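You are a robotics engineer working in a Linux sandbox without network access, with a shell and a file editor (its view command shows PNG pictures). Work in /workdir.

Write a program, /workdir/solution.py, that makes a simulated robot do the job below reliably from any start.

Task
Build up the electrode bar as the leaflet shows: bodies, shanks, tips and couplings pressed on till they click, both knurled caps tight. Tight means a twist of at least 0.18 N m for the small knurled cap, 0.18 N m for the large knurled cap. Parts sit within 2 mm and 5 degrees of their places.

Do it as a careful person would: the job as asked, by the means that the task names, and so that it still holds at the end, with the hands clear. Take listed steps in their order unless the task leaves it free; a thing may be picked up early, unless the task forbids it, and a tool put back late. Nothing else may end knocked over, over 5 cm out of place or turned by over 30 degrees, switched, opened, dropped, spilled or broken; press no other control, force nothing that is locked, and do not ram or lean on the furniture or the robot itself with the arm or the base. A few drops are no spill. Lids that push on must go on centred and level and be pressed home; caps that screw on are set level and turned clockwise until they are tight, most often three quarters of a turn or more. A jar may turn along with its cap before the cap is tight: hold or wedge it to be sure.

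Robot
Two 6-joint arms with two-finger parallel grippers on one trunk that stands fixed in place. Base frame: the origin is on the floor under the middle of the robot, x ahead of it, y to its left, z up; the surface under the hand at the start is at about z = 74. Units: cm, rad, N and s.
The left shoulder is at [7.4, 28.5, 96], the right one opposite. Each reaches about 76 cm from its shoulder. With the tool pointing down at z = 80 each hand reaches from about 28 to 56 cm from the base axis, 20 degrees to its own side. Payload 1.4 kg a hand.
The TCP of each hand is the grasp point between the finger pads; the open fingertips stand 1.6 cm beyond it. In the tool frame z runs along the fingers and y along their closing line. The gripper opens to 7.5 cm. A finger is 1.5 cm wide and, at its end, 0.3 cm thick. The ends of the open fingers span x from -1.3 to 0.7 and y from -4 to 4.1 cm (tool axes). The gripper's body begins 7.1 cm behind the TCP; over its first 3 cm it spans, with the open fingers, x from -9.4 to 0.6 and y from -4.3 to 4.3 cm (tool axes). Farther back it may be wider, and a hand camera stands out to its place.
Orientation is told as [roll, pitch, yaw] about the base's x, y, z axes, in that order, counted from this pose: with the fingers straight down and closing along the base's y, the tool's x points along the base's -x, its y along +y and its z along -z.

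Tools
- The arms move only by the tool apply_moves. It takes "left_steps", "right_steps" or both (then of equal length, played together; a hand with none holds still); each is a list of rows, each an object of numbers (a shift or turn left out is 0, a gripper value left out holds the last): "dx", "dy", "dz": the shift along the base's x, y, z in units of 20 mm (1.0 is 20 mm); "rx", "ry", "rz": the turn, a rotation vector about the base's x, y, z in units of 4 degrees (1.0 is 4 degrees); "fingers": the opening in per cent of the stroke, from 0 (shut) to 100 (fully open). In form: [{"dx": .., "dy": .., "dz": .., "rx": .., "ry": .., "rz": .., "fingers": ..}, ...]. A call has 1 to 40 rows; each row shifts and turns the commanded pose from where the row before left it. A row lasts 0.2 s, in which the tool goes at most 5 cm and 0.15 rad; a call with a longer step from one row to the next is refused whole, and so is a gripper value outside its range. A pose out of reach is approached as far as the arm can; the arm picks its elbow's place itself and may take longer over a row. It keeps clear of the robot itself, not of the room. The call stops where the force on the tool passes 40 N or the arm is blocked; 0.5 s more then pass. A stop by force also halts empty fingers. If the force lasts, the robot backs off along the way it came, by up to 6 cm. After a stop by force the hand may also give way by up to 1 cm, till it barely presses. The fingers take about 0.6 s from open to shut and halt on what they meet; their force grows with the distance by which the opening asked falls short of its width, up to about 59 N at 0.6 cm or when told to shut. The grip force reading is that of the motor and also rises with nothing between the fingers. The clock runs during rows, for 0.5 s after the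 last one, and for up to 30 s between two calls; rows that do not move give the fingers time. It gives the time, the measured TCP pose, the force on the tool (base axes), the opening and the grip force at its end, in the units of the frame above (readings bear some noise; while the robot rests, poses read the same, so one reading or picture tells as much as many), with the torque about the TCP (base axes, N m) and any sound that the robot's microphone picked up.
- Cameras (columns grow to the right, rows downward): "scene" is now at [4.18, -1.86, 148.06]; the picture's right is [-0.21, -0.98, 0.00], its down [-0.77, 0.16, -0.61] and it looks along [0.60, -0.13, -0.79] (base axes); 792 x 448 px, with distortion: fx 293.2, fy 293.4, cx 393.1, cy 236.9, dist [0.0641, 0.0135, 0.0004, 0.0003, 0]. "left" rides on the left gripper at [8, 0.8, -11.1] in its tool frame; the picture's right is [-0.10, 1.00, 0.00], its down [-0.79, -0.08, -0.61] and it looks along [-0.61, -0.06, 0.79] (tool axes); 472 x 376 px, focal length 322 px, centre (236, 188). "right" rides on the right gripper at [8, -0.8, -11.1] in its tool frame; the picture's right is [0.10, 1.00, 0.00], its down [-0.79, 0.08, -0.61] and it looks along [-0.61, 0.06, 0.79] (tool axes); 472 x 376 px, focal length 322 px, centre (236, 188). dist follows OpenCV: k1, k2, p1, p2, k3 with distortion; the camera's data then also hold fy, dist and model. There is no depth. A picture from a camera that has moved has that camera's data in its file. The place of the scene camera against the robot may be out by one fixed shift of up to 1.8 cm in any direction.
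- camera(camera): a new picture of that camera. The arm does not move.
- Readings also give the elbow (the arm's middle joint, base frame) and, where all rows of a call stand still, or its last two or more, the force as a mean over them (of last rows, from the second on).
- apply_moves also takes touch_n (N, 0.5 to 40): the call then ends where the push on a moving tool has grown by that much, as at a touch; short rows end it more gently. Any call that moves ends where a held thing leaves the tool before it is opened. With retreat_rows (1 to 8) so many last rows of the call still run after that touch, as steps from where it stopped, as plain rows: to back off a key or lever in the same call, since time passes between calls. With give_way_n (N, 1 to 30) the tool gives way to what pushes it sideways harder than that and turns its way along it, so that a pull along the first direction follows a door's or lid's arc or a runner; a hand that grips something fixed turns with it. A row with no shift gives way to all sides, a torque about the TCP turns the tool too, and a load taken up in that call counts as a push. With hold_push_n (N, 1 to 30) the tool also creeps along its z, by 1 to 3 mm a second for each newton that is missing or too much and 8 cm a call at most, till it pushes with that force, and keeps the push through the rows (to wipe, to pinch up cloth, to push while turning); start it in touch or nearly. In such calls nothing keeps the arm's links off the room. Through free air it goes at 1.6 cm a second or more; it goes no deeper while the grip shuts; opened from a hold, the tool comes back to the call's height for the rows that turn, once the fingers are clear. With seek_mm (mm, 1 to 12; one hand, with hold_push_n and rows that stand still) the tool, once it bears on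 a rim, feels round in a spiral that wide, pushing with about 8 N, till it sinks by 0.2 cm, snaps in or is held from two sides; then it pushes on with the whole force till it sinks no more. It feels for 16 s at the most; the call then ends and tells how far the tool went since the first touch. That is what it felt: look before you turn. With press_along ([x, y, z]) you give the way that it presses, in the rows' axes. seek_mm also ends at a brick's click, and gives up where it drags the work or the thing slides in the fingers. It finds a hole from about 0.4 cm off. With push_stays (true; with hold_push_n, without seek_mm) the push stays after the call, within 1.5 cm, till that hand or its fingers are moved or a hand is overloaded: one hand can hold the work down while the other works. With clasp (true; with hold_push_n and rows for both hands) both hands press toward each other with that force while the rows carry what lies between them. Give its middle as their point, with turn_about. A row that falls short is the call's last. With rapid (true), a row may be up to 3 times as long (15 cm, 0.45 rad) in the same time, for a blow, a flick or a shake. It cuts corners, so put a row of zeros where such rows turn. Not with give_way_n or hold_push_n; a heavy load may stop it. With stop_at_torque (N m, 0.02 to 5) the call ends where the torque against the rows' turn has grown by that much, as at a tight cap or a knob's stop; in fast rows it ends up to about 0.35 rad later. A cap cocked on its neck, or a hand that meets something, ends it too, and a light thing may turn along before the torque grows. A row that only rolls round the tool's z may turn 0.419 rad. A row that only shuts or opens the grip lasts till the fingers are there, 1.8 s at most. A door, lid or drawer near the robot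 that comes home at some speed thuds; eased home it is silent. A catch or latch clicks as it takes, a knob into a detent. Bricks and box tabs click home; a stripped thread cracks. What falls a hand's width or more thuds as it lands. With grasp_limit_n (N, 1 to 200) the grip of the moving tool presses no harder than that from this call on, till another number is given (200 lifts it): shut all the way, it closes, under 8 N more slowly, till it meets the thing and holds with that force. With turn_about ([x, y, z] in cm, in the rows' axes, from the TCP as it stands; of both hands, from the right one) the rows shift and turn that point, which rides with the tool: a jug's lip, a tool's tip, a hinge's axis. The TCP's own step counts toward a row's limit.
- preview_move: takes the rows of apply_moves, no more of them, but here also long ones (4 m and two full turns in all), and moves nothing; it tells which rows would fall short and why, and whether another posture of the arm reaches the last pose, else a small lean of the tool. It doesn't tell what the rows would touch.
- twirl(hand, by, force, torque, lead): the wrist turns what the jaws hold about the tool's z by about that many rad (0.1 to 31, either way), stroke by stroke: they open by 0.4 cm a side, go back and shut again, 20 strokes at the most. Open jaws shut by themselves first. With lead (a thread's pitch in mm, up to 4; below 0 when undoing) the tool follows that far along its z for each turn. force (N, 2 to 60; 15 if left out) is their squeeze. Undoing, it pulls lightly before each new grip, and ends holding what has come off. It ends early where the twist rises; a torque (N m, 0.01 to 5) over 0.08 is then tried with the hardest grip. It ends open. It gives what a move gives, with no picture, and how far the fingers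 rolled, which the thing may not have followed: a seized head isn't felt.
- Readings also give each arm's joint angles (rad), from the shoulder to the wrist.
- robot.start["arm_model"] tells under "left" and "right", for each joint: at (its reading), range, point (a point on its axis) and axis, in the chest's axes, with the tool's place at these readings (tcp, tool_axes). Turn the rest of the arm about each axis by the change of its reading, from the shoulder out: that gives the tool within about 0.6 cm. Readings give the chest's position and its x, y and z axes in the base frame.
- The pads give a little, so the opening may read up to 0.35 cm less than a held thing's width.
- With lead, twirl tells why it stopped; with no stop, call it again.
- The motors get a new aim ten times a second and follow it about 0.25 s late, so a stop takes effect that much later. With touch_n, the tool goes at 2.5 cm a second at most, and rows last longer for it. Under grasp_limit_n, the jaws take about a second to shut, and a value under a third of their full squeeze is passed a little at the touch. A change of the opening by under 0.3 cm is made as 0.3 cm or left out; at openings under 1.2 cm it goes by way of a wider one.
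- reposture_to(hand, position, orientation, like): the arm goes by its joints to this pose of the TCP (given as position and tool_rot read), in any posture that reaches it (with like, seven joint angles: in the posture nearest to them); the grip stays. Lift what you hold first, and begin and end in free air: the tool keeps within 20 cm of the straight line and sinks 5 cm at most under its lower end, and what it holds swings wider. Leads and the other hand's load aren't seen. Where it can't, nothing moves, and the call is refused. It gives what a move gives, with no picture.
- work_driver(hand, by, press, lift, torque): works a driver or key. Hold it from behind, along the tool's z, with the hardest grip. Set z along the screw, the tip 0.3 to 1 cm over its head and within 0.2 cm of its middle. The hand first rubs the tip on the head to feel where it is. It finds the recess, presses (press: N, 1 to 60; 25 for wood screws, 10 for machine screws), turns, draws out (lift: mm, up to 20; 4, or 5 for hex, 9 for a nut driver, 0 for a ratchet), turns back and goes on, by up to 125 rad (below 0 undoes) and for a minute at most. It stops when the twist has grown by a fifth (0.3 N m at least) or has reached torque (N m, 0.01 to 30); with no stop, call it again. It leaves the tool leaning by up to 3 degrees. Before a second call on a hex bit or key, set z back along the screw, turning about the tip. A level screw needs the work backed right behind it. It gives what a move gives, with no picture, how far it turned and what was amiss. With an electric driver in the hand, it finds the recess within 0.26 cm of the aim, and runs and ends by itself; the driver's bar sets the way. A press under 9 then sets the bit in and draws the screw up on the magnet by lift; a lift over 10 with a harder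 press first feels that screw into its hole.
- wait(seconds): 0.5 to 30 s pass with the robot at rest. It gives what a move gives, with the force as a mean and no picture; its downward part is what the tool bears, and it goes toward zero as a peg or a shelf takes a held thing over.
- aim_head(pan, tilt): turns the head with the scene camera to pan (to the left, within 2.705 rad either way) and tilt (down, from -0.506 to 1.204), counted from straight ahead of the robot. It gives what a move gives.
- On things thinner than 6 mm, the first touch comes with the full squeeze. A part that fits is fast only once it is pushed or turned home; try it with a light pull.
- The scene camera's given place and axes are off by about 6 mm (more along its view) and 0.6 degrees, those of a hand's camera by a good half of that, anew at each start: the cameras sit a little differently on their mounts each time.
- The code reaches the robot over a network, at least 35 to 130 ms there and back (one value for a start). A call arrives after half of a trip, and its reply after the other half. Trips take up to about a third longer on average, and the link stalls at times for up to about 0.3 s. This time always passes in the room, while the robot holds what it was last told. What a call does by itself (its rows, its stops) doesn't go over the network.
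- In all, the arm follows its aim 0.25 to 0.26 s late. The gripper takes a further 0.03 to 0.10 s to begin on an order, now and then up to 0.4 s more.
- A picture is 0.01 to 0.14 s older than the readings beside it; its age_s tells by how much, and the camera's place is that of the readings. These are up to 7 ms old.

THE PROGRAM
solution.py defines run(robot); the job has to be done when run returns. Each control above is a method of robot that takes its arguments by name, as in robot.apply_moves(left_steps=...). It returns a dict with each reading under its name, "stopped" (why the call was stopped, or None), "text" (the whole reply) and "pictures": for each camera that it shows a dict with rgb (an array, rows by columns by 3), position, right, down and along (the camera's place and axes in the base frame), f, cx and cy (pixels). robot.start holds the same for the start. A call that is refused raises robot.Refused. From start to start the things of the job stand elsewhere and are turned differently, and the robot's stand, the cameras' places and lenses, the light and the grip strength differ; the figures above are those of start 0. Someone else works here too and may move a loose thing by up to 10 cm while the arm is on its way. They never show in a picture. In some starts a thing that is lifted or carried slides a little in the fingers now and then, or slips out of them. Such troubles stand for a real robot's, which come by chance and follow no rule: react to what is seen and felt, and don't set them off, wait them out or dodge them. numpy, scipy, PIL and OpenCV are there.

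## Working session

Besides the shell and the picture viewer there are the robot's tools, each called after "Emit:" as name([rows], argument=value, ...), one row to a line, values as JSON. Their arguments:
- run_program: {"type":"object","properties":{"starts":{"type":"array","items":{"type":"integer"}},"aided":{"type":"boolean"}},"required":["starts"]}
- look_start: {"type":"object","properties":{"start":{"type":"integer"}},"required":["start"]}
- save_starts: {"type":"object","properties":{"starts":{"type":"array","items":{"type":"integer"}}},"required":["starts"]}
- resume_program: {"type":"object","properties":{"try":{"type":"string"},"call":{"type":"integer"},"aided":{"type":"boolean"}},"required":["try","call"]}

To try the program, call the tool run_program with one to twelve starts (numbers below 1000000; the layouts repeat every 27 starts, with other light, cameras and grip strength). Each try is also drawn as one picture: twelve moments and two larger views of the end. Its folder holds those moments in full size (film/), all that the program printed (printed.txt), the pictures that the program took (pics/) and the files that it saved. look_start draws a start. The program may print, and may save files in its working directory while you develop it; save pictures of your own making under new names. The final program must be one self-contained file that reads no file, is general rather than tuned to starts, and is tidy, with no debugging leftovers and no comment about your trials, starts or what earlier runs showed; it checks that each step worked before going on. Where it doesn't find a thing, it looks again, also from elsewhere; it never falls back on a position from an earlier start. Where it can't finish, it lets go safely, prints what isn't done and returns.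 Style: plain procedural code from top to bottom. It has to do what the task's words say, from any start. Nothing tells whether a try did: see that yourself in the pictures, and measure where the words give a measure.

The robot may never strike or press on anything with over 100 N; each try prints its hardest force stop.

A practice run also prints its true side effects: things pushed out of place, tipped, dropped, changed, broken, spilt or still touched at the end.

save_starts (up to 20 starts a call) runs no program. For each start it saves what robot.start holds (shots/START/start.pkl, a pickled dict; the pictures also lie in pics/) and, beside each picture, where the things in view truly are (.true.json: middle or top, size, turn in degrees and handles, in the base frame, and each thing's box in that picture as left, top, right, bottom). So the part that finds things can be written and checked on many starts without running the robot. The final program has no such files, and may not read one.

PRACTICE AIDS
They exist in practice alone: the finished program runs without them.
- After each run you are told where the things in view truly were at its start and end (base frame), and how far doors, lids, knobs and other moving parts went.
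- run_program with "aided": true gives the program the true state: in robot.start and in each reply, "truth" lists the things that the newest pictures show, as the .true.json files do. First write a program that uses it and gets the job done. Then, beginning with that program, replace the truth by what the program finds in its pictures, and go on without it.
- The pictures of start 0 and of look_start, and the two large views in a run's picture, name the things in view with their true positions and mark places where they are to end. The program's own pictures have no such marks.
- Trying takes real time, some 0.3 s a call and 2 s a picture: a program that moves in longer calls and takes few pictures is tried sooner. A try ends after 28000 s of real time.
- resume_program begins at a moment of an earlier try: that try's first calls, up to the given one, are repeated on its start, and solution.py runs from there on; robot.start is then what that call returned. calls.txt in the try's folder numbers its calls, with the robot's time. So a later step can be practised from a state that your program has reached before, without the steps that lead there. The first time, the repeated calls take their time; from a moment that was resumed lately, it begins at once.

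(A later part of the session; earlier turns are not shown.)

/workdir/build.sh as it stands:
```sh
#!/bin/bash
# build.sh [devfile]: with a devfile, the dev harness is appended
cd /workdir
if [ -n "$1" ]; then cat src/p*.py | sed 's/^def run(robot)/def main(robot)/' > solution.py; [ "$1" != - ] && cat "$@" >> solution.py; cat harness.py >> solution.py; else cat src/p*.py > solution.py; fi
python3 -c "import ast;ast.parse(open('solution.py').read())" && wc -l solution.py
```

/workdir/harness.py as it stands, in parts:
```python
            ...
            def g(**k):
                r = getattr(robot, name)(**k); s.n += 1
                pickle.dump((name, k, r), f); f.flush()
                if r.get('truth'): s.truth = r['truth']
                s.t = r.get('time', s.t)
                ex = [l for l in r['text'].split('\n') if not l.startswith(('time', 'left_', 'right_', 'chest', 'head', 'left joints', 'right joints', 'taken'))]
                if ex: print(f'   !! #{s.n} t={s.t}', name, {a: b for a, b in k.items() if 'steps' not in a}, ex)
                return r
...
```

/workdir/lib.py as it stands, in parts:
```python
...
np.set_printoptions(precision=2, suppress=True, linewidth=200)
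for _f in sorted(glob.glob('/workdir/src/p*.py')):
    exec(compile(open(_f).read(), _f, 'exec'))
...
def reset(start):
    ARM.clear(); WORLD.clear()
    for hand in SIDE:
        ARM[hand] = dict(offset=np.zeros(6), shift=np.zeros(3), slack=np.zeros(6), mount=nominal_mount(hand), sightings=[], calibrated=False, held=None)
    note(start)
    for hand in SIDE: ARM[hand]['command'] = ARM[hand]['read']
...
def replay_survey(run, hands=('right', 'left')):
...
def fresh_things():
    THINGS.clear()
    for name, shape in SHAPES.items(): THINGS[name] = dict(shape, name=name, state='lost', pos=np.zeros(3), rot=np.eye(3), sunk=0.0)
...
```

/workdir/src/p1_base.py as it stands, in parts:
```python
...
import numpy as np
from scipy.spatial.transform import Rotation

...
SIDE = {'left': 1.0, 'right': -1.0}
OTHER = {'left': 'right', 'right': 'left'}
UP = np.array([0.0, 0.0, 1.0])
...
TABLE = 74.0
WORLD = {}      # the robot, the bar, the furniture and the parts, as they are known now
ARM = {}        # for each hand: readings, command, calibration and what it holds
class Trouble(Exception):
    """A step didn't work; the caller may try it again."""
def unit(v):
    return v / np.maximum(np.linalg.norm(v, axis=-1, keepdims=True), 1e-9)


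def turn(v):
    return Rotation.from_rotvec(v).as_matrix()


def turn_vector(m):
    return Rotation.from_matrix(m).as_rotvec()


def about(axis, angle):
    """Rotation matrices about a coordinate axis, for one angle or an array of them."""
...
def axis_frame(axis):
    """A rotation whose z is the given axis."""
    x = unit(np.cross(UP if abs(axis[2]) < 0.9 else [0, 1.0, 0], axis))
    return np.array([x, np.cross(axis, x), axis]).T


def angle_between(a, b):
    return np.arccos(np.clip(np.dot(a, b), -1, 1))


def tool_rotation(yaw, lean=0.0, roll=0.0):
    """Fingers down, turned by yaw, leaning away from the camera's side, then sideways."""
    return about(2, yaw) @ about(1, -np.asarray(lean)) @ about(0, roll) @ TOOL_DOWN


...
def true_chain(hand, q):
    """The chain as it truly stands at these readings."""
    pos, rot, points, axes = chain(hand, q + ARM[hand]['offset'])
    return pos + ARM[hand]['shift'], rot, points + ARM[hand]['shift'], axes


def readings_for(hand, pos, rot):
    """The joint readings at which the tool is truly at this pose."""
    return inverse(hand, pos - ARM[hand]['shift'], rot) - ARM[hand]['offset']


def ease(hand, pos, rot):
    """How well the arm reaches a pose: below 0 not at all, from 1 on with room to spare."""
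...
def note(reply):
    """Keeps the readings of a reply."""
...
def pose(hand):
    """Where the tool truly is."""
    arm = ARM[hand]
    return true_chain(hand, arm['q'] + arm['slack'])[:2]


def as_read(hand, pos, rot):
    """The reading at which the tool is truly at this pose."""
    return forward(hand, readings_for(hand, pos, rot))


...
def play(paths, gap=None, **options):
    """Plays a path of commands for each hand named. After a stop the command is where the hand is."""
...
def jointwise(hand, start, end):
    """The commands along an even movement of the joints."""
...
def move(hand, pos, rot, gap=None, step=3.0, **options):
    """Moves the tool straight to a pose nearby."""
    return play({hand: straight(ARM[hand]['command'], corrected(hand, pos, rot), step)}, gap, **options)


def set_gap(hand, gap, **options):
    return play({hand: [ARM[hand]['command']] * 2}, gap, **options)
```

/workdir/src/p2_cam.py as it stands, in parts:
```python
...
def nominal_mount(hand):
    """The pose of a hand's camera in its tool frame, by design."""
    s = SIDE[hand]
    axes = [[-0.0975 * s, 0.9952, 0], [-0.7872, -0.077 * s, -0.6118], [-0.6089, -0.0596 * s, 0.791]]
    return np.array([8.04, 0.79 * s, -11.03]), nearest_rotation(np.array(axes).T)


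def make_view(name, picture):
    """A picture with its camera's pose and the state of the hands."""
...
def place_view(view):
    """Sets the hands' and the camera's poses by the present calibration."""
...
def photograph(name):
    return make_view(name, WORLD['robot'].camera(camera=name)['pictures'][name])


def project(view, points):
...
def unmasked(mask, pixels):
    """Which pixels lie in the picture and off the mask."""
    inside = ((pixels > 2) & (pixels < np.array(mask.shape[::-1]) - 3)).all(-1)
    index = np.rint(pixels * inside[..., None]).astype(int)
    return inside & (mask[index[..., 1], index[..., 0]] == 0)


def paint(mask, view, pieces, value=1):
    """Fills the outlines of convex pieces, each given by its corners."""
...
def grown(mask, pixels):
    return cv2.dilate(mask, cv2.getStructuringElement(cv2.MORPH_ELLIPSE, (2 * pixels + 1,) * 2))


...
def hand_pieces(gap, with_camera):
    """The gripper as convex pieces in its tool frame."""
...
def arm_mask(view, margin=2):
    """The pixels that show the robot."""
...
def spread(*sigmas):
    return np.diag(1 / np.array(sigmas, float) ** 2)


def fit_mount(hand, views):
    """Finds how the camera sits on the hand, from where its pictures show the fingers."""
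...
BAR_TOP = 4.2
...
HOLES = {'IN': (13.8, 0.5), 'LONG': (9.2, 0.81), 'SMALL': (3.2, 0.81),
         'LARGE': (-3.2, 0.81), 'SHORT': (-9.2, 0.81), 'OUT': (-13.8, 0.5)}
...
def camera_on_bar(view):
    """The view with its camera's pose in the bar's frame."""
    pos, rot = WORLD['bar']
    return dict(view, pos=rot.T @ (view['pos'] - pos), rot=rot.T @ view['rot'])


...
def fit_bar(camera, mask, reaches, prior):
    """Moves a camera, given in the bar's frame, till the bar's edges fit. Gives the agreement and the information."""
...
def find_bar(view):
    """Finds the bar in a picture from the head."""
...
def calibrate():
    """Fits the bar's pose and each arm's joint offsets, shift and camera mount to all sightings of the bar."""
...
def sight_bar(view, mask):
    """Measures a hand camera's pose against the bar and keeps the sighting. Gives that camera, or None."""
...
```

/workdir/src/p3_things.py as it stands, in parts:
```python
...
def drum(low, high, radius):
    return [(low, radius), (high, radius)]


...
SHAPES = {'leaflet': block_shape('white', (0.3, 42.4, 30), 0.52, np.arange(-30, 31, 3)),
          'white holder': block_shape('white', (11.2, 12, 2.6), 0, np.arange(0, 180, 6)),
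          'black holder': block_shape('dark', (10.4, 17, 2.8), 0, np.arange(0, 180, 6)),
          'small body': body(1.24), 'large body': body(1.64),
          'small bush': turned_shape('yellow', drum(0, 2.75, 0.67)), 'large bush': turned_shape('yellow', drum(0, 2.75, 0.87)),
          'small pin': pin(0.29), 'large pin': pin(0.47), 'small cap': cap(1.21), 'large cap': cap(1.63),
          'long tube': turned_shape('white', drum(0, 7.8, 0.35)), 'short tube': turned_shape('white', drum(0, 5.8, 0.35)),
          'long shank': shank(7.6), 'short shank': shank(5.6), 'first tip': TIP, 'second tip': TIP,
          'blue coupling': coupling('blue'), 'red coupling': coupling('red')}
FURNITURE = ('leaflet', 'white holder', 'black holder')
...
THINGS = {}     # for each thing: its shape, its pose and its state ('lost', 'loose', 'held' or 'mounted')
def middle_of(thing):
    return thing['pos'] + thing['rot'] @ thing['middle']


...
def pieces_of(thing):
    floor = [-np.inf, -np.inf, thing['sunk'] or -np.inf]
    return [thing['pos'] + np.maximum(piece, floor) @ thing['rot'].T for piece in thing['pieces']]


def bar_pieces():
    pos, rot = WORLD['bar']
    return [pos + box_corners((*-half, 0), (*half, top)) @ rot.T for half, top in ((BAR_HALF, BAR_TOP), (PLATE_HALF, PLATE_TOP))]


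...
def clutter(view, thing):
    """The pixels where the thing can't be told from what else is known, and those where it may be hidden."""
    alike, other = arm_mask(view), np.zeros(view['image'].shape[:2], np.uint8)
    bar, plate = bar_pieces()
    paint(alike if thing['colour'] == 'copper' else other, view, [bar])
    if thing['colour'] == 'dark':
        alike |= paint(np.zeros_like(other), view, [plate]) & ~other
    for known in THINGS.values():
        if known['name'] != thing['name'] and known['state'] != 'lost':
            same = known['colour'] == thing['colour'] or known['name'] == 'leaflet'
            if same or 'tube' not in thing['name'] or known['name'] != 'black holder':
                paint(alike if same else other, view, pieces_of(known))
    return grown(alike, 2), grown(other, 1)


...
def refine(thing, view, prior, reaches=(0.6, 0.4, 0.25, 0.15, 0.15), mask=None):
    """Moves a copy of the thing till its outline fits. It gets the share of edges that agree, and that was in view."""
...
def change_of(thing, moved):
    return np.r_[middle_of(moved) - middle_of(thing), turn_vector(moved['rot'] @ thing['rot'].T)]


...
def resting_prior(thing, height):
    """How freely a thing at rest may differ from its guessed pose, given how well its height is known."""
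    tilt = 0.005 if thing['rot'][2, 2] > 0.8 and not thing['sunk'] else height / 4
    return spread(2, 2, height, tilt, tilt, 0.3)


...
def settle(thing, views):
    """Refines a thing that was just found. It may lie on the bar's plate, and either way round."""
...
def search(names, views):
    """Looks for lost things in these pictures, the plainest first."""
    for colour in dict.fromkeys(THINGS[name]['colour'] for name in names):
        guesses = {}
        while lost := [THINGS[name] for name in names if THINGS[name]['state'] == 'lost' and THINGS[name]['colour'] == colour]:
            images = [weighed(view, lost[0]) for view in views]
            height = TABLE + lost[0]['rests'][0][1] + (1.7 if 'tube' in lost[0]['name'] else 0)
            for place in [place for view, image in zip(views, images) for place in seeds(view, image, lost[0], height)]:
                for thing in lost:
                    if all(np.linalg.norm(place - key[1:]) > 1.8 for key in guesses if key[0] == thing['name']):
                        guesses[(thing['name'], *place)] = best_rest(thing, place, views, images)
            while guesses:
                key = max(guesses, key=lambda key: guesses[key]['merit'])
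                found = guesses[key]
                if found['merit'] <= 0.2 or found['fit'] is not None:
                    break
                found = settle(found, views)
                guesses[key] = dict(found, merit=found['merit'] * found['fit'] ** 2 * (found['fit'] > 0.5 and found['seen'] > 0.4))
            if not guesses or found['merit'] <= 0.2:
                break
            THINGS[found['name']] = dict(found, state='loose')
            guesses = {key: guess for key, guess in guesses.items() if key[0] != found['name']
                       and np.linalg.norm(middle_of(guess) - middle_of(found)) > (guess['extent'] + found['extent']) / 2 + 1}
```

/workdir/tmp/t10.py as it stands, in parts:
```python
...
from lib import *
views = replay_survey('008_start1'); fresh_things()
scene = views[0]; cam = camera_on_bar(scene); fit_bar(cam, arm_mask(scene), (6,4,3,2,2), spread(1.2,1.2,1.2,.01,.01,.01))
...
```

```bash
cd /workdir && sed -i 's/^from scipy.spatial.transform import Rotation/from scipy.spatial import ConvexHull\nfrom scipy.spatial.transform import Rotation/' src/p1_base.py && python3 - <<'EOF'
s = open('/workdir/src/p3_things.py').read()
s = s.replace("same = known['colour'] == thing['colour'] or known['name'] == 'leaflet'", "same = known['colour'] == thing['colour'] or known['name'] == 'leaflet' or (thing['colour'], known['name']) == ('dark', 'white holder')")
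open('/workdir/src/p3_things.py', 'w').write(s)
EOF
cat > src/p4_room.py <<'EOF'


# ---------------------------------------------------------------------------------------------- room to move

MAP_CORNER, MAP_CELL, MAP_SIZE = np.array([10.0, -85.0]), 0.2, (450, 800)
MAP_RINGS = np.array([0, 0.2, 0.4, 0.6, 1.0, 1.4, 2.0])


def surface(piece, spacing):
    """Points spread over a convex piece."""
    shares = np.array([(i, j, 12 - i - j) for i in range(13) for j in range(13 - i)]) / 12
    points = np.vstack([piece, (shares @ piece[ConvexHull(piece).simplices]).reshape(-1, 3)])
    kept = []
    while len(points):
        kept.append(points[0])
        points = points[np.linalg.norm(points - points[0], axis=1) > 0.8 * spacing]
    return np.array(kept)


def hand_point_table():
    """Points on the shut hand: x, y, z, the side to which they open, and the room that they need."""
    rows = []
    for i, piece in enumerate(hand_pieces(0, True)):
        spacing, margin = ((0.55, 0.12), (1.2, 0.4), (2.0, 0.7))[min(i // 2, 2)]
        rows += [(*point, (1 - 2 * (i % 2)) * (i < 6), margin) for point in surface(piece, spacing)]
    return np.array(rows)


HAND_POINTS = hand_point_table()


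def hand_points(gap):
    return HAND_POINTS[:, :3] + np.outer(HAND_POINTS[:, 3], [0, gap / 2, 0]), HAND_POINTS[:, 4]


def carried(pos, rot, points):
    """Points given in a frame, for one pose of it or an array of poses."""
    return pos[..., None, :] + points @ np.swapaxes(rot, -1, -2)


def map_bench(without=()):
    """Maps the height of all that stands on the bench, and the highest within some distances."""
    heights = np.zeros(MAP_SIZE, np.float32)
    standing = [thing for thing in THINGS.values() if thing['state'] in ('loose', 'mounted') and thing['name'] not in without]
    for piece in bar_pieces() + [piece for thing in standing for piece in pieces_of(dict(thing, sunk=0.0))]:
        cells = (piece[:, :2] - MAP_CORNER) / MAP_CELL
        low, high = np.clip([np.floor(cells.min(0)), np.ceil(cells.max(0)) + 1], 0, MAP_SIZE).astype(int)
        places = np.stack(np.meshgrid(*map(np.arange, low, high), indexing='ij'), -1) * MAP_CELL + MAP_CORNER
        sides, faces = ConvexHull(piece[:, :2]).equations, ConvexHull(piece).equations
        faces = faces[faces[:, 2] > 0.05]
        inside = (places @ sides[:, :2].T + sides[:, 2] < 0.05).all(-1)
        top = ((places @ faces[:, :2].T + faces[:, 3]) / -faces[:, 2]).min(-1)
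        window = heights[low[0]:high[0], low[1]:high[1]]
        window[:] = np.maximum(window, top * inside)
    WORLD['heights'] = np.stack([grown(heights, round(ring / MAP_CELL)) for ring in MAP_RINGS], -1)


def heights_at(points):
    index = np.clip(np.rint((points[..., :2] - MAP_CORNER) / MAP_CELL).astype(int), 0, np.array(MAP_SIZE) - 1)
    return index[..., 0], index[..., 1]


def room_of(points, margins):
    """For each set of points, how much more room it has than it needs: to the things, and to the bench."""
    rows, columns = heights_at(points)
    near = points[..., 2] < WORLD['heights'][rows, columns, -1] + 2
    above = np.maximum(points[near][:, 2:] - WORLD['heights'][rows[near], columns[near]], 0)
    distance = np.full(near.shape, 2.0)
    distance[near] = np.hypot(above, np.r_[0, MAP_RINGS[1:] + MAP_RINGS[:-1]] / 2).min(1)
    return (distance - margins).min(-1), (points[..., 2] - TABLE - margins).min(-1)


def hand_room(pos, rot, gap, load=None):
    points, margins = hand_points(gap)
    if load is not None:
        extra = carried(*load['grasp'], np.vstack(load['pieces'])[::3])
        points, margins = np.vstack([points, extra]), np.r_[margins, np.full(len(extra), 0.3)]
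    return room_of(carried(pos, rot, points), margins)


def room_between_hands(pos, rot, gap, other_gap):
    """The spare room of a hand at poses given in the other hand's tool frame."""
    points, margins = hand_points(gap)
    points = carried(pos, rot, points).astype(np.float32)
    planes = [np.unique(ConvexHull(piece).equations.round(4), axis=0).astype(np.float32) for piece in hand_pieces(other_gap, True)]
    return (np.min([(points @ faces[:, :3].T + faces[:, 3]).max(-1) for faces in planes], axis=0) - margins).min(-1)


def room_between_arms(hand, q, other_q):
    """The spare room between the arms' links."""
    links = []
    for name, angles in ((hand, q), (OTHER[hand], other_q)):
        _, rot, joints, _ = true_chain(name, angles)
        ends = np.vstack([joints[1:5], joints[4] + 6 * rot[:, 2]])
        links.append(np.vstack([np.linspace(a, b, 5) for a, b in zip(ends, ends[1:])]))
    return np.linalg.norm(links[0][:, None] - links[1], axis=2).min() - 13


def relative(frame, pos, rot):
    """Poses as seen from a frame."""
    return (pos - frame[0]) @ frame[1], frame[1].T @ rot


def compose(frame, pos, rot):
    return frame[0] + (frame[1] @ pos[..., None])[..., 0], frame[1] @ rot


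def inverted(pos, rot):
    return -pos @ rot, rot.T


def backed(pos, rot, distance):
    """Tool poses drawn back along the fingers."""
    return pos - distance * rot[..., 2], rot


def room_on_the_way(hand, stations, gap):
    """The spare room at the poses that the hand passes as its joints move evenly from station to station."""
    other = ARM[OTHER[hand]]
    angles = [readings_for(hand, *station) for station in stations]
    angles = np.vstack([np.linspace(a, b, int(np.abs(b - a).max() / 0.04) + 2) for a, b in zip(angles, angles[1:])])
    pos, rot = (np.array(column) for column in zip(*(true_chain(hand, q)[:2] for q in angles)))
    room = np.minimum(*hand_room(pos, rot, gap, THINGS.get(ARM[hand]['held'])))
    if np.linalg.norm(pos - pose(OTHER[hand])[0], axis=1).min() < 50:
        room = np.minimum(room, room_between_hands(*relative(pose(OTHER[hand]), pos, rot), gap, other['gap']))
    return np.minimum(room, [room_between_arms(hand, q, other['q']) for q in angles])


def parking(hand):
    return np.array([20, 48 * SIDE[hand], 100.0]), tool_rotation(0.5 * SIDE[hand])


def lifted(hand, station):
    """Stations above or behind a station that the arm reaches, the nearest first."""
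    pos, rot = station
    inward = unit(np.array([6, 30 * SIDE[hand], pos[2]]) - pos)
    options = [pos + shift for shift in (6 * UP, -6 * rot[:, 2], 6 * UP + 5 * inward, 12 * UP + 4 * inward, 10 * UP + 12 * inward)]
    return [[]] + [[(option, rot)] for option in options if ease(hand, option, rot) > -0.2]


def travel(hand, pos, rot, gap=None):
    """Takes the hand to a pose by a way that is clear."""
    start, goal = pose(hand), (pos, rot)
    wide = max(ARM[hand]['gap'], gap or 0)
    home = [(np.array([30, 22 * SIDE[hand], 96.0]), tool_rotation(-0.3 * SIDE[hand]))]
    ways = [first + between + last for between in ([], home) for first in lifted(hand, start) for last in lifted(hand, goal)]
    best = (-np.inf, [])
    for way in sorted(ways, key=lambda way: len(way) + 3 * any(station is home[0] for station in way)):
        room = room_on_the_way(hand, [start, *way, goal], wide)
        needed = np.minimum(1.0, np.minimum(room[0] + 0.15 * np.arange(len(room)), room[-1] + 0.15 * np.arange(len(room))[::-1]))
        best = max(best, ((room - needed).min(), way), key=lambda option: option[0])
        if best[0] > -0.1:
            break
    if best[0] < -0.8:
        raise Trouble(f'the {hand} hand has no clear way')
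    commands = [ARM[hand]['command']] + [as_read(hand, *station) for station in (*best[1], goal)]
    reply = play({hand: [step for a, b in zip(commands, commands[1:]) for step in jointwise(hand, a, b)]}, gap)
    if reply['stopped']:
        raise Trouble(f"the {hand} hand was stopped: {reply['stopped']}")


def park(hand):
    if np.linalg.norm(pose(hand)[0] - parking(hand)[0]) > 4:
        travel(hand, *parking(hand))


def viewpoint(hand, points, distance, earlier=(), gap=0.0):
    """The tool pose from which the hand's camera shows these points best, and from another side than before."""
    yaw, lean, roll, ray = (a.ravel() for a in np.meshgrid(np.arange(-160, 161, 16), np.arange(-24, 49, 12), (-15, 0, 15), (0.25, 0.45)))
    rot = tool_rotation(*np.radians([yaw, lean, roll]))
    rays = (rot @ np.stack([-np.sin(ray), 0 * ray, np.cos(ray)], -1)[..., None])[..., 0]
    mount, target = ARM[hand]['mount'], points.mean(0)
    rot, rays, far = np.tile(rot, (3, 1, 1)), np.tile(rays, (3, 1)), np.repeat([1, 1.25, 1.6], len(rot))
    eyes = target - distance * far[:, None] * rays
    pos = eyes - rot @ mount[0]
    reached = (ease(hand, pos, rot) > 0.2) & (pos[:, 0] > 20)
    pos, rot, rays, far, eyes = (a[reached] for a in (pos, rot, rays, far, eyes))
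    camera = dict(WORLD['lens'][hand], pos=mount[0], rot=mount[1])
    mask = grown(paint(np.zeros(camera['size'], np.uint8), camera, hand_pieces(gap, False)), 10)
    shown = unmasked(mask, project(camera, (points - pos[:, None]) @ rot))
    for step in (1.5, 3, 5):
        between = points + step * unit(eyes[:, None] - points)
        shown &= between[..., 2] > WORLD['heights'][(*heights_at(between), 0)]
    cost = 5 * (1 - shown.mean(1)) + 2 * (far - 1) + 3 * np.maximum(0.8 + rays[:, 2], 0)
    cost += 0.15 * np.linalg.norm(readings_for(hand, pos, rot) - ARM[hand]['q'], axis=1)
    for view in earlier:
        cost += 1.2 * np.exp(-(np.linalg.norm(rays - unit(target - view['pos']), axis=1) / 0.4) ** 2)
        cost += 0.5 * np.exp(-(np.linalg.norm(rot[:, :, 1] - view['tools'][view['name']][1][:, 1], axis=1) / 0.7) ** 2) if view['name'] == hand else 0
    for i in np.argsort(cost)[:200]:
        if min(hand_room(pos[i], rot[i], max(gap, 3), THINGS.get(ARM[hand]['held']))) > 1.0 and pos[i][2] > TABLE + 7:
            return pos[i], rot[i]
    raise Trouble(f'the {hand} hand finds no place to look from')
EOF
cat > src/p5_plan.py <<'EOF'


# ---------------------------------------------------------------------------------------------- planning

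AZIMUTHS = about(2, np.radians(np.arange(0, 360, 10)))
BACK_OFF = 3.5


def grip_drum(thing):
    """The stretch of a part that the fingers take: its low end, its high end and its radius."""
    return thing['drums'][-1] - [0, 0.4, 0] if 'pin' in thing['name'] else max(thing['drums'], key=lambda drum: drum[2])


def grasps_of(thing):
    """The ways to hold a part: its pose in the tool frame, the slant of its axis there, and a cost."""
    low, high, radius = grip_drum(thing)
    axis_points = np.arange(low + 0.025, high, 0.05)
    grasps = []
    for slant in np.radians([0, 10, 20, 30, 40, 48, 55, 65, 78, 90, 105, 120, -12, -25, -40, -55, -68, -80, -90, -105, -120]):
        rot = about(1, slant + np.pi)
        crosswise = abs(slant) > 1
        for depth in (0.62, 0.28) if radius < 0.9 and crosswise else (0.62,):
            for level in np.arange(high + 0.2, low - 0.1, -max(0.35, (high - low) / 9)):
                pos = np.array([-0.15, 0, 1.6 - depth]) - level * rot[:, 2]
                x, _, z = (pos + axis_points[:, None] * rot[:, 2]).T
                touching = axis_points[(z < 1.6) & (x < 0.5) & (x > -0.6 - 0.9 * (1.55 - z))]
                lowest = ((np.array([[0.5, 0, 1.6], [-0.65, 0, 1.6], [-3.1, 0, -1.2], [0.6, 0, -1.2]]) - pos) @ rot[:, 2]).min()
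                if len(touching) >= 14 and touching.max() - level < 2.2 and ('pin' not in thing['name'] or lowest > low + 0.1):
                    off_middle = abs(touching.mean() - thing['length'] / 2) if crosswise else 0
                    cost = 2.5 * max(0, 1.35 - 0.05 * len(touching)) + 0.25 * off_middle + 2 * (0.62 - depth)
                    grasps.append(dict(pose=(pos, rot), slant=slant, level=level, cost=cost, index=len(grasps)))
    return grasps


def holds(hand, thing, grasps, lift):
    """For those grasps by which the hand can hold the part at its pose: the cost, the tool's pose and the opening."""
    frame = axis_frame(thing['rot'][:, 2]) @ AZIMUTHS
    tools = [compose((thing['pos'], frame), *inverted(*grasp['pose'])) for grasp in grasps]
    if not tools:
        return {}
    pos, rot = (np.concatenate(column) for column in zip(*tools))
    which = np.repeat(np.arange(len(grasps)), len(AZIMUTHS))
    reach = np.minimum(ease(hand, pos, rot), ease(hand, pos + lift * UP, rot) + 0.1)
    keep = (reach > 0) & (rot[:, 2, 2] < -0.5) & (np.abs(rot[:, 2, 1]) < 0.4)
    pos, rot, which, reach = pos[keep], rot[keep], which[keep], reach[keep]
    base = 1.5 * np.maximum(1 - reach, 0) ** 2 + 1.5 * (1 + rot[:, 2, 2]) + 6 * rot[:, 2, 1] ** 2
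    width, found = 2 * grip_drum(thing)[2], {}
    for spare, extra in ((1.2, 0), (0.6, 0.8)):
        gap = max(width + spare, 1.3)
        things, bench = hand_room(pos, rot, gap)
        clear = (things > 0) & (bench > 0)
        things[clear] = np.minimum(things[clear], hand_room(*backed(pos[clear], rot[clear], 0.5 * BACK_OFF), gap)[0])
        cost = base + extra + 5 * np.maximum(0.6 - things, 0) ** 2 + 3 * np.maximum(0.25 - bench, 0)
        for i in np.flatnonzero((things > 0) & (bench > 0)):
            grasp = grasps[which[i]]
            if cost[i] + grasp['cost'] < found.get(grasp['index'], dict(cost=np.inf))['cost']:
                found[grasp['index']] = dict(cost=cost[i] + grasp['cost'], hand=hand, grasp=grasp, tool=(pos[i], rot[i]), gap=gap)
    return found


def handover_turns(thing, given, taken):
    """The taker's poses in the giver's tool frame at which the hands have room, and that room."""
    width = 2 * grip_drum(thing)[2]
    pos, rot = compose((given[0], given[1] @ AZIMUTHS[::2]), *inverted(*taken))
    room = room_between_hands(pos, rot, width, width)
    clear = room > 0.05
    for back in (0, 2) if clear.any() else ():
        room[clear] = np.minimum(room[clear], room_between_hands(*backed(pos[clear], rot[clear], back), width + 1.4, width + 1.4))
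    return pos[room > 0.05], rot[room > 0.05], room[room > 0.05]


def handover_place(giver, thing, given, taken):
    """Where one hand can pass a part to the other: a cost and both tools' poses, or None."""
    taker, width = OTHER[giver], 2 * grip_drum(thing)[2]
    turn_pos, turn_rot, turn_room = handover_turns(thing, given, taken)
    if not len(turn_room):
        return None
    angles = np.meshgrid(np.arange(-180, 180, 15), np.arange(-60, 76, 15), np.arange(-60, 61, 15))
    rots = tool_rotation(*(np.radians(a.ravel()) for a in angles))
    places = np.array([(x, y, z) for x in (38, 45) for y in (-12, -2, 8) for z in (TABLE + 11, TABLE + 17)], float)
    pos, rot = np.repeat(places, len(rots), 0), np.tile(rots, (len(places), 1, 1))
    reach = ease(giver, pos, rot)
    pos, rot, reach = pos[reach > 0.4], rot[reach > 0.4], reach[reach > 0.4]
    other_pos, other_rot = compose((pos[:, None], rot[:, None]), turn_pos, turn_rot)
    both = np.minimum(reach[:, None], np.minimum(ease(taker, other_pos, other_rot), ease(taker, *backed(other_pos, other_rot, 5))))
    cost = 1.5 * np.maximum(1 - both, 0) ** 2 + 9 * (both < 0.3) + 5 * np.maximum(0.6 - turn_room, 0) ** 2
    cost += 0.6 * (1 + rot[:, None, 2, 2]) ** 2 + 0.6 * (1 + other_rot[..., 2, 2]) ** 2 + 0.03 * (pos[:, None, 2] - TABLE)
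    for flat in np.argsort(cost, axis=None)[:150]:
        i, j = np.unravel_index(flat, cost.shape)
        tools = (pos[i], rot[i]), (other_pos[i, j], other_rot[i, j])
        if cost[i, j] < 9 and min(min(hand_room(*backed(*tool, back), width + 1.4)) for tool in tools for back in (0, 5)) > 1.0:
            if room_between_arms(giver, readings_for(giver, *tools[0]), readings_for(taker, *tools[1])) > 2:
                return cost[i, j], *tools
    return None


def cheapest(options):
    return sorted(options, key=lambda option: option['cost'])


def route_from(thing, picks, finals, passes):
    """The cheapest way to get a part from one of these picks into one of the final holds."""
    pairs = []
    for pick in picks:
        for final in finals:
            if pick['hand'] == final['hand'] and pick['grasp'] is final['grasp']:
                pairs.append(dict(cost=pick['cost'] + final['cost'], pick=pick, final=final))
            elif pick['hand'] != final['hand'] and pick['grasp']['slant'] * final['grasp']['slant'] <= 2 and \
                    abs(pick['grasp']['slant']) + abs(final['grasp']['slant']) > 0.9 and pick['grasp']['level'] < final['grasp']['level']:
                pairs.append(dict(cost=pick['cost'] + final['cost'] + 1.5, pick=pick, final=final))
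    best, tries = dict(cost=np.inf), 0
    for pair in cheapest(pairs):
        pick, final = pair['pick'], pair['final']
        if pair['cost'] + 0.7 * (pick['hand'] != final['hand']) >= best['cost']:
            continue
        if pick['hand'] == final['hand']:
            return pair
        key = (pick['hand'], pick['grasp']['index'], final['grasp']['index'])
        if key not in passes and tries < 150:
            tries += 1
            passes[key] = handover_place(pick['hand'], thing, pick['grasp']['pose'], final['grasp']['pose'])
        if passes.get(key) and pair['cost'] + passes[key][0] < best['cost']:
            best = dict(pair, cost=pair['cost'] + passes[key][0])
    return best
EOF
cat > tmp/t11.py <<'EOF'
import sys,time; sys.path.insert(0,'/workdir')
from lib import *
views = replay_survey('008_start1'); fresh_things()
scene = views[0]; cam = camera_on_bar(scene); fit_bar(cam, arm_mask(scene), (6,4,3,2,2), spread(1.2,1.2,1.2,.01,.01,.01))
bp, br = WORLD['bar']; scene['pos'], scene['rot'] = bp + br @ cam['pos'], br @ cam['rot']
for f in FURNITURE: search([f], [scene]); THINGS[f] = settle(THINGS[f], views)
search([k for k in SHAPES if k not in FURNITURE], views[1:])
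print(len(HAND_POINTS))
for name, hole, z in (('small body', 'SMALL', 2.6), ('large body', 'LARGE', 2.6), ('long shank', 'LONG', 2.6), ('short shank', 'SHORT', 2.6), ('blue coupling', 'IN', 2.8), ('red coupling', 'OUT', 2.8), ('small cap', 'SMALL', 6.2), ('first tip', 'LONG', 9)):
    t0 = time.time(); th = THINGS[name]; map_bench([name]); G = grasps_of(th); t1 = time.time()
    seat = dict(th, pos=bp + br @ [0, HOLES[hole][0], z], rot=np.eye(3))
    picks = [o for h in SIDE for o in holds(h, th, G, 3).values()]; finals = [o for h in SIDE for o in holds(h, seat, [g for g in G if abs(g['slant']) < .7], 3).values()]; t2 = time.time()
    P = {}; r = route_from(th, picks, finals, P)
    print(name, middle_of(th), th['rot'][:, 2], len(G), len(picks), len(finals), len(P), 'cost %.2f' % r['cost'], np.diff([t0, t1, t2, time.time()]))
    if r['cost'] < 99:
        for k in ('pick', 'final'): o = r[k]; print('    ', k, o['hand'], 'slant %.0f level %.2f cost %.2f gap %.1f' % (np.degrees(o['grasp']['slant']), o['grasp']['level'], o['cost'], o['gap']), o['tool'][1][:, 2], o['tool'][1][:, 0])
        if r['pick']['hand'] != r['final']['hand']:
            c, a, b = P[(r['pick']['hand'], r['pick']['grasp']['index'], r['final']['grasp']['index'])]; print('     pass %.2f' % c, a[0], a[1][:, 2], b[1][:, 2], 'y.y %.2f' % (a[1][:, 1] @ b[1][:, 1]))
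EOF
python3 tmp/t11.py
```

```text
766
small body [ 64.97 -40.68  75.23] [ 0.33  0.94 -0.  ] 130 7 42 25 cost 6.57 [0.04 0.16 0.93]
     pick right slant -90 level 2.35 cost 2.91 gap 3.1 [ 0.32 -0.12 -0.94] [ 0.33  0.94 -0.  ]
     final left slant 30 level 3.05 cost 0.51 gap 3.7 [ 0.5   0.   -0.87] [-0.87  0.   -0.5 ]
     pass 1.66 [ 38. -12.  85.] [-0.32  0.72 -0.61] [ 0.33 -0.6  -0.73] y.y 0.17
large body [ 59.17 -25.63  75.66] [0.62 0.79 0.  ] 130 18 34 6 cost 3.37 [0.04 0.16 0.16]
     pick right slant 120 level 2.00 cost 0.71 gap 4.5 [ 0.31  0.39 -0.87] [-0.54 -0.68 -0.5 ]
     final left slant 40 level 3.05 cost 0.44 gap 4.5 [ 0.11 -0.63 -0.77] [-0.13  0.75 -0.64]
     pass 0.73 [38.  8. 85.] [ 0.16  0.77 -0.61] [-0.31 -0.76 -0.57] y.y 0.17
long shank [42.61 10.02 75.07] [ 0.81 -0.59  0.  ] 152 19 69 127 cost 5.97 [0.03 0.14 1.33]
     pick right slant -90 level 1.80 cost 4.02 gap 2.7 [ 0.1   0.14 -0.98] [ 0.81 -0.59  0.  ]
     final left slant -12 level 5.65 cost 0.03 gap 3.3 [ 0.18  0.1  -0.98] [0.85 0.49 0.21]
     pass 0.41 [ 45. -12.  85.] [-0.    0.71 -0.71] [ 0.18 -0.62 -0.77] y.y 0.50
short shank [52.46 28.39 75.07] [-0.95  0.31  0.  ] 165 35 54 127 cost 2.62 [0.03 0.19 2.62]
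     pick left slant -90 level 2.30 cost 0.13 gap 3.3 [-0.  0. -1.] [-0.95  0.31  0.  ]
     final right slant 40 level 3.70 cost 0.35 gap 3.3 [ 0.64  0.   -0.77] [-0.77  0.   -0.64]
     pass 0.63 [38.  8. 85.] [-0.5  -0.43 -0.75] [ 0.49  0.46 -0.74] y.y -0.17
blue coupling [32.69 -1.54 74.99] [-0.84  0.54 -0.  ] 130 96 43 150 cost 3.85 [0.03 0.19 1.55]
     pick right slant -90 level 2.22 cost 0.05 gap 3.2 [ 0. -0. -1.] [-0.84  0.54 -0.  ]
     final left slant 0 level 2.92 cost 0.50 gap 3.2 [-0. -0. -1.] [-0.5  -0.87  0.  ]
     pass 1.80 [ 45. -12.  85.] [-0.18  0.68 -0.71] [ 0.18 -0.68 -0.71] y.y 0.17
red coupling [39.91  4.36 74.99] [1.   0.05 0.  ] 130 37 25 150 cost 5.30 [0.03 0.13 1.41]
     pick left slant 120 level 1.87 cost 1.31 gap 3.2 [ 0.5   0.03 -0.87] [-0.86 -0.05 -0.5 ]
     final right slant 0 level 2.92 cost 0.50 gap 3.2 [-0.  0. -1.] [-1.  0.  0.]
     pass 1.99 [45.  8. 85.] [ 0.   -0.87 -0.5 ] [-0.    0.87 -0.5 ] y.y -0.17
small cap [ 35.29 -28.77  75.38] [-0. -0.  1.] 155 52 85 0 cost 0.00 [0.03 0.27 0.  ]
     pick right slant 0 level 1.90 cost 0.00 gap 3.6 [ 0.  0. -1.] [-0.98 -0.17 -0.  ]
     final right slant 0 level 1.90 cost 0.00 gap 3.6 [ 0. -0. -1.] [ 0.64 -0.77  0.  ]
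first tip [70.31 11.24 75.08] [ 0. -0.  1.] 136 1 85 0 cost inf [0.03 0.1  0.  ]
```

```bash
cd /workdir && cat > src/p6_act.py <<'EOF'


# ---------------------------------------------------------------------------------------------- looking round

def wake(robot):
    WORLD.update(robot=robot, lens={})
    for name, shape in SHAPES.items():
        THINGS[name] = dict(shape, name=name, state='lost', pos=np.zeros(3), rot=np.eye(3), sunk=0.0)
    for hand in SIDE:
        ARM[hand] = dict(offset=np.zeros(6), shift=np.zeros(3), slack=np.zeros(6), mount=nominal_mount(hand),
                         sightings=[], calibrated=False, held=None)
    note(robot.start)
    for hand, arm in ARM.items():
        arm['command'] = arm['read']
        view = make_view(hand, robot.start['pictures'][hand])
        WORLD['lens'][hand] = dict(f=view['f'], centre=view['centre'], dist=None, size=view['image'].shape[:2])


def look(hand, points, distance, earlier=(), gap=0.0):
    """Takes a picture of these points."""
    travel(hand, *viewpoint(hand, points, distance, earlier, gap), gap)
    play({hand: [ARM[hand]['command']]})
    return photograph(hand)


def patch(middle, half):
    """Points on the bench round a place."""
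    steps = np.linspace(-half, half, 5)
    return np.array([(middle[0] + x, middle[1] + y, TABLE + 1.5) for x in steps for y in steps])


def find_furniture(scene):
    """Finds the leaflet and the holders in a picture from the head, which is first lined up with the bar."""
    camera = camera_on_bar(scene)
    fit_bar(camera, arm_mask(scene), (8, 6, 4, 3, 2, 2), spread(1.5, 1.5, 1.5, .01, .01, .01))
    scene['pos'], scene['rot'] = compose(WORLD['bar'], camera['pos'], camera['rot'])
    for name in FURNITURE:
        THINGS[name]['state'] = 'lost'
    for name in FURNITURE:
        search([name], [scene])
    map_bench()


def calibrate_hand(hand):
    """Looks at the bar from several sides to learn where the hand truly is. Gives the pictures."""
    arm, views = ARM[hand], []
    line = np.stack(np.meshgrid((-3, 3), np.linspace(-16, 16, 9), [BAR_TOP]), -1).reshape(-1, 3)
    for distance, gap in ((33, 7.5), (28, 0), (26, 3.5), (26, 0), (30, 0), (34, 0)):
        near = line[line[:, 1] * SIDE[hand] > (-20 if distance > 29 else -5)]
        views.append(look(hand, carried(*WORLD['bar'], near), distance, views, gap))
        fit_mount(hand, views)
        place_view(views[-1])
        sight_bar(views[-1], arm_mask(views[-1], 6))
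        calibrate()
        arm['calibrated'] = len(arm['sightings']) > 1
        if len(arm['sightings']) > 3:
            return views
    raise Trouble(f"the {hand} hand can't be calibrated")


def sweep(hand):
    """Pictures of the bench on this hand's side."""
    middle = WORLD['bar'][0]
    places = ((62, 8), (64, 26), (58, 44), (38, 42), (38, 24), (35, 6))
    return [look(hand, patch((x, middle[1] + y * SIDE[hand]), 10), 31) for x, y in places]


def survey():
    """Calibrates both hands and finds everything on the bench."""
    play({hand: jointwise(hand, ARM[hand]['command'], parking(hand)) for hand in ARM})
    note(WORLD['robot'].aim_head(pan=-0.1, tilt=0.98))
    scene = photograph('scene')
    find_bar(scene)
    find_furniture(scene)
    views = []
    for hand in ARM:
        fit_mount(hand, [make_view(hand, WORLD['robot'].start['pictures'][hand])])
    for hand in ARM:
        views += calibrate_hand(hand)
        find_furniture(scene)
        views += sweep(hand)
        park(hand)
    for view in views:
        place_view(view)
    for name in FURNITURE:
        THINGS[name] = settle(THINGS[name], views + [scene])
    search([name for name in THINGS if name not in FURNITURE], views)
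    map_bench()


# ---------------------------------------------------------------------------------------------- handling

def reach(hand, pos, rot, tolerance=0.08, gap=None, step=3.0):
    """Moves to a pose nearby and corrects till the tool is there."""
    for _ in range(5):
        now = pose(hand)
        if np.linalg.norm(now[0] - pos) + 4 * np.linalg.norm(turn_vector(rot @ now[1].T)) < 2 * tolerance and gap is None:
            break
        reply = move(hand, pos, rot, gap, step)
        gap = None
        if reply['stopped']:
            raise Trouble(f"the {hand} hand was stopped: {reply['stopped']}")


def held_part(hand):
    """The part in a hand, at its present pose."""
    thing = THINGS[ARM[hand]['held']]
    thing['pos'], thing['rot'] = compose(pose(hand), *thing['grasp'])
    return thing


def tool_for(thing, grasp, near):
    """The tool pose that holds the part by this grasp, turned round its axis as little as can be from a given one."""
    axis = (near[1] @ grasp[1])[:, 2]
    tilt = np.cross(axis, thing['rot'][:, 2])
    rot = turn(unit(tilt) * angle_between(axis, thing['rot'][:, 2])) @ near[1]
    return thing['pos'] - rot @ grasp[0], rot


def close_on(hand, thing):
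    """Shuts the fingers on a part and checks its width."""
    set_gap(hand, 0)
    thing.update(state='held', sunk=0.0, grasp=relative(pose(hand), thing['pos'], thing['rot']))
    pos, rot = thing['grasp']
    axis = unit(rot[:, 2] * [1, 0, 1])
    thing['grasp'] = (pos * [1, 0, 1], about(1, np.arctan2(axis[0], axis[2])))
    ARM[hand]['held'] = thing['name']
    print('gap', hand, thing['name'], ARM[hand]['gap'], 2 * grip_drum(thing)[2], 'y', pos[1])
EOF
cat > dev_x1.py <<'EOF'


def save(tag):
    import pickle
    pickle.dump((WORLD['robot'].n, {k: v for k, v in WORLD.items() if k not in ('robot', 'heights')}, ARM, THINGS), open(f'state_{tag}.pkl', 'wb')); print('saved', tag, WORLD['robot'].n)
def load(robot, path):
    import pickle
    n, w, a, t = pickle.load(open(path, 'rb')); WORLD.update(w, robot=robot); ARM.update(a); THINGS.update(t); map_bench()
def show(hand, tag, target=None):
    p, r = pose(hand); a = ARM[hand]
    print(f"#{WORLD['robot'].n} t={WORLD['robot'].t:.1f}", tag, hand, p, '' if target is None else f'err {p - target[0]} {np.degrees(turn_vector(r @ target[1].T))}', 'cmd-read', a['command'][0] - a['read'][0], 'F', a['force'], 'gap', a['gap'])
def true_of(name):
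    w = name.split()
    return [(t['centre'], t['tilt'], t['yaw']) for t in WORLD['robot'].truth or [] if t['name'].split()[-1] == w[-1] and (w[-1] == 'tip' or t['name'].split()[0] == w[0])]
def x_pick(pick, name):
    hand = pick['hand']; thing = THINGS[name]; tool = pick['tool']
    travel(hand, *backed(*tool, BACK_OFF), pick['gap']); show(hand, 'pre', backed(*tool, BACK_OFF))
    reach(hand, *backed(*tool, BACK_OFF), 0.2); view = photograph(hand)
    f = refine(thing, view, resting_prior(thing, 0.05)); print('look', f['fit'], f['seen'], change_of(thing, f), middle_of(f), true_of(name))
    if f['fit'] > .5: thing.update(f)
    tool = tool_for(thing, pick['grasp']['pose'], tool)
    move(hand, *backed(*tool, 1.2)); show(hand, 'near', backed(*tool, 1.2))
    move(hand, *tool); show(hand, 'at', tool)
    reach(hand, *tool); show(hand, 'at', tool)
    close_on(hand, thing); show(hand, 'shut', tool)
    move(hand, tool[0] + 4 * UP, tool[1]); show(hand, 'lifted'); x_inhand(hand)
def x_inhand(hand):
    view = photograph(hand); thing = held_part(hand)
    f = refine(thing, view, spread(.3, .3, .3, .05, .05, .05)); print('in hand', f['fit'], f['seen'], change_of(thing, f)[:3] @ pose(hand)[1], middle_of(thing), thing['rot'][:, 2], true_of(thing['name']))
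def x_pass(route, passes, name):
    giver, taker = route['pick']['hand'], route['final']['hand']; thing = THINGS[name]; width = 2 * grip_drum(thing)[2]
    _, a, b = passes[(giver, route['pick']['grasp']['index'], route['final']['grasp']['index'])]
    travel(giver, *a); reach(giver, *a, 0.3); held_part(giver)
    b = tool_for(thing, route['final']['grasp']['pose'], b)
    travel(taker, *backed(*b, 4), width + 1.4); reach(taker, *backed(*b, 4), .2); view = photograph(taker); photograph(giver)
    f = refine(thing, view, spread(.2, .2, .2, .05, .05, .05)); print('taker look', f['fit'], f['seen'], change_of(thing, f)[:3] @ b[1], middle_of(thing), true_of(name))
    move(taker, *backed(*b, 1.5)); reach(taker, *b); show(taker, 'at', b); photograph(taker); held_part(giver)
    close_on(taker, thing); show(taker, 'shut', b); show(giver, 'giver', a)
    set_gap(giver, width + 1.4); ARM[giver]['held'] = None
    move(giver, *backed(*pose(giver), 5)); show(taker, 'has', b); x_inhand(taker); park(giver)
def x_insert(final, seat, name, depth, off=(0, 0)):
    hand = final['hand']; thing = THINGS[name]; robot = WORLD['robot']
    tool = tool_for(seat, thing['grasp'], final['tool']); over = (tool[0] + (depth + 2.5) * UP, tool[1])
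    travel(hand, *over); reach(hand, *over, .2); x_inhand(hand); save(name.replace(' ', '_') + '_over')
    low = (tool[0] + (depth + .4) * UP + [*off, 0], tool[1]); reach(hand, *low, .05); show(hand, 'low', low); photograph(hand)
    r = play({hand: [ARM[hand]['command']] * 10}, hold_push_n=25, seek_mm=5, press_along=[0, 0, -1]); show(hand, 'pushed', tool)
    x_inhand(hand)
    set_gap(hand, final['gap']); show(hand, 'open', tool); ARM[hand]['held'] = None
    move(hand, *backed(*pose(hand), 4)); photograph(hand); print('truth', true_of(name)); thing.update(pos=seat['pos'], rot=seat['rot'], state='mounted'); map_bench()
def x_part(name, hole, z, depth):
    thing = THINGS[name]; map_bench([name]); G = grasps_of(thing)
    seat = dict(thing, pos=WORLD['bar'][0] + WORLD['bar'][1] @ [0, HOLES[hole][0], z], rot=np.eye(3))
    picks = [o for h in SIDE for o in holds(h, thing, G, 3).values()]
    finals = [o for h in SIDE for o in holds(h, seat, [g for g in G if abs(g['slant']) < .75], 3).values()]
    passes = {}; route = route_from(thing, picks, finals, passes); print('=====', name, route['cost'])
    if route['cost'] > 50: return
    for k in ('pick', 'final'): o = route[k]; print('    ', k, o['hand'], 'slant %.0f level %.2f cost %.2f gap %.1f' % (np.degrees(o['grasp']['slant']), o['grasp']['level'], o['cost'], o['gap']))
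    park(OTHER[route['pick']['hand']]); x_pick(route['pick'], name)
    if route['pick']['hand'] != route['final']['hand']: x_pass(route, passes, name)
    x_insert(route['final'], seat, name, depth); save(name.replace(' ', '_'))
def report():
    for h, a in ARM.items(): print(h, len(a['sightings']), np.degrees(a['offset']), a['shift'], a['mount'][0])
    print('bar', WORLD['bar'][0], np.degrees(turn_vector(WORLD['bar'][1])))
    for t in THINGS.values(): print(t['name'], t['state'], middle_of(t), t['rot'][:, 2], '%.2f' % t.get('fit', 0))
EOF
cat > dev_m.py <<'EOF'
def main(robot):
    wake(robot); survey(); report(); save('survey')
    x_part('large body', 'LARGE', 2.6, 1.6)
    x_part('small body', 'SMALL', 2.6, 1.6)
EOF
./build.sh dev_x1.py dev_m.py
```

```text
1422 solution.py
```

Emit:
run_program(starts=[1], aided=true)

```text
start 1: the program ran to its end; ended at 225 s after 147 calls; force stops 0; side effects: none; picture: runs/009_start1/film.png
truly, at the start (base frame, cm): long water tube middle [44.2, 20.0, 78.5], turned -82.0 degrees; short water tube middle [50.1, 20.9, 77.5], turned -82.0 degrees; small insulating bush middle [33.6, 13.2, 75.4], turned 108.0 degrees; small ceramic pin middle [40.8, -41.1, 76.1], turned -112.0 degrees; large insulating bush middle [57.5, -0.9, 75.4], turned -105.0 degrees; large ceramic pin middle [42.3, -48.1, 76.1], turned -52.0 degrees; long copper shank middle [42.5, 10.1, 75.1], turned -36.0 degrees; domed welding tip middle [70.0, 11.4, 75.1], turned 151.0 degrees; short copper shank middle [52.4, 28.4, 75.1], turned -18.0 degrees; domed welding tip middle [32.8, 6.7, 75.1], turned -144.0 degrees; small knurled cap middle [35.3, -28.3, 75.4], turned 118.0 degrees; large electrode body middle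 [58.9, -25.3, 75.7], turned -128.0 degrees; large knurled cap middle [42.3, -30.9, 75.4], turned -171.0 degrees; blue water coupling middle [32.7, -1.3, 75.0], turned -33.0 degrees; red water coupling middle [39.8, 4.5, 75.0], turned -177.0 degrees; black shank holder middle [50.5, 18.1, 75.4], turned -82.0 degrees
truly, at the end (base frame, cm): small insulating bush middle [33.6, 13.2, 75.4], turned 108.0 degrees; small ceramic pin middle [40.8, -41.1, 76.1], turned -112.0 degrees; large insulating bush middle [57.5, -0.9, 75.4], turned -105.0 degrees; large ceramic pin middle [42.3, -48.1, 76.1], turned -52.0 degrees; long copper shank middle [42.5, 10.1, 75.1], turned -36.0 degrees; domed welding tip middle [32.8, 6.7, 75.1], turned -144.0 degrees; small electrode body middle [64.5, -8.5, 75.3], turned 8.0 degrees; small knurled cap middle [35.3, -28.3, 75.4], turned 118.0 degrees; large electrode body middle [48.0, -14.2, 78.9], turned -140.0 degrees; large knurled cap middle [42.3, -30.9, 75.4], turned -171.0 degrees; blue water coupling middle [32.7, -1.3, 75.0], turned -33.0 degrees; red water coupling middle [39.8, 4.5, 75.0], turned -177.0 degrees; leaflet middle [75.0, -14.6, 87.3], turned -94.0 degrees; black shank holder middle [50.5, 18.1, 75.4], turned -82.0 degrees; white stem holder middle [54.0, -39.0, 75.3], turned -90.0 degrees
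CRASH
```

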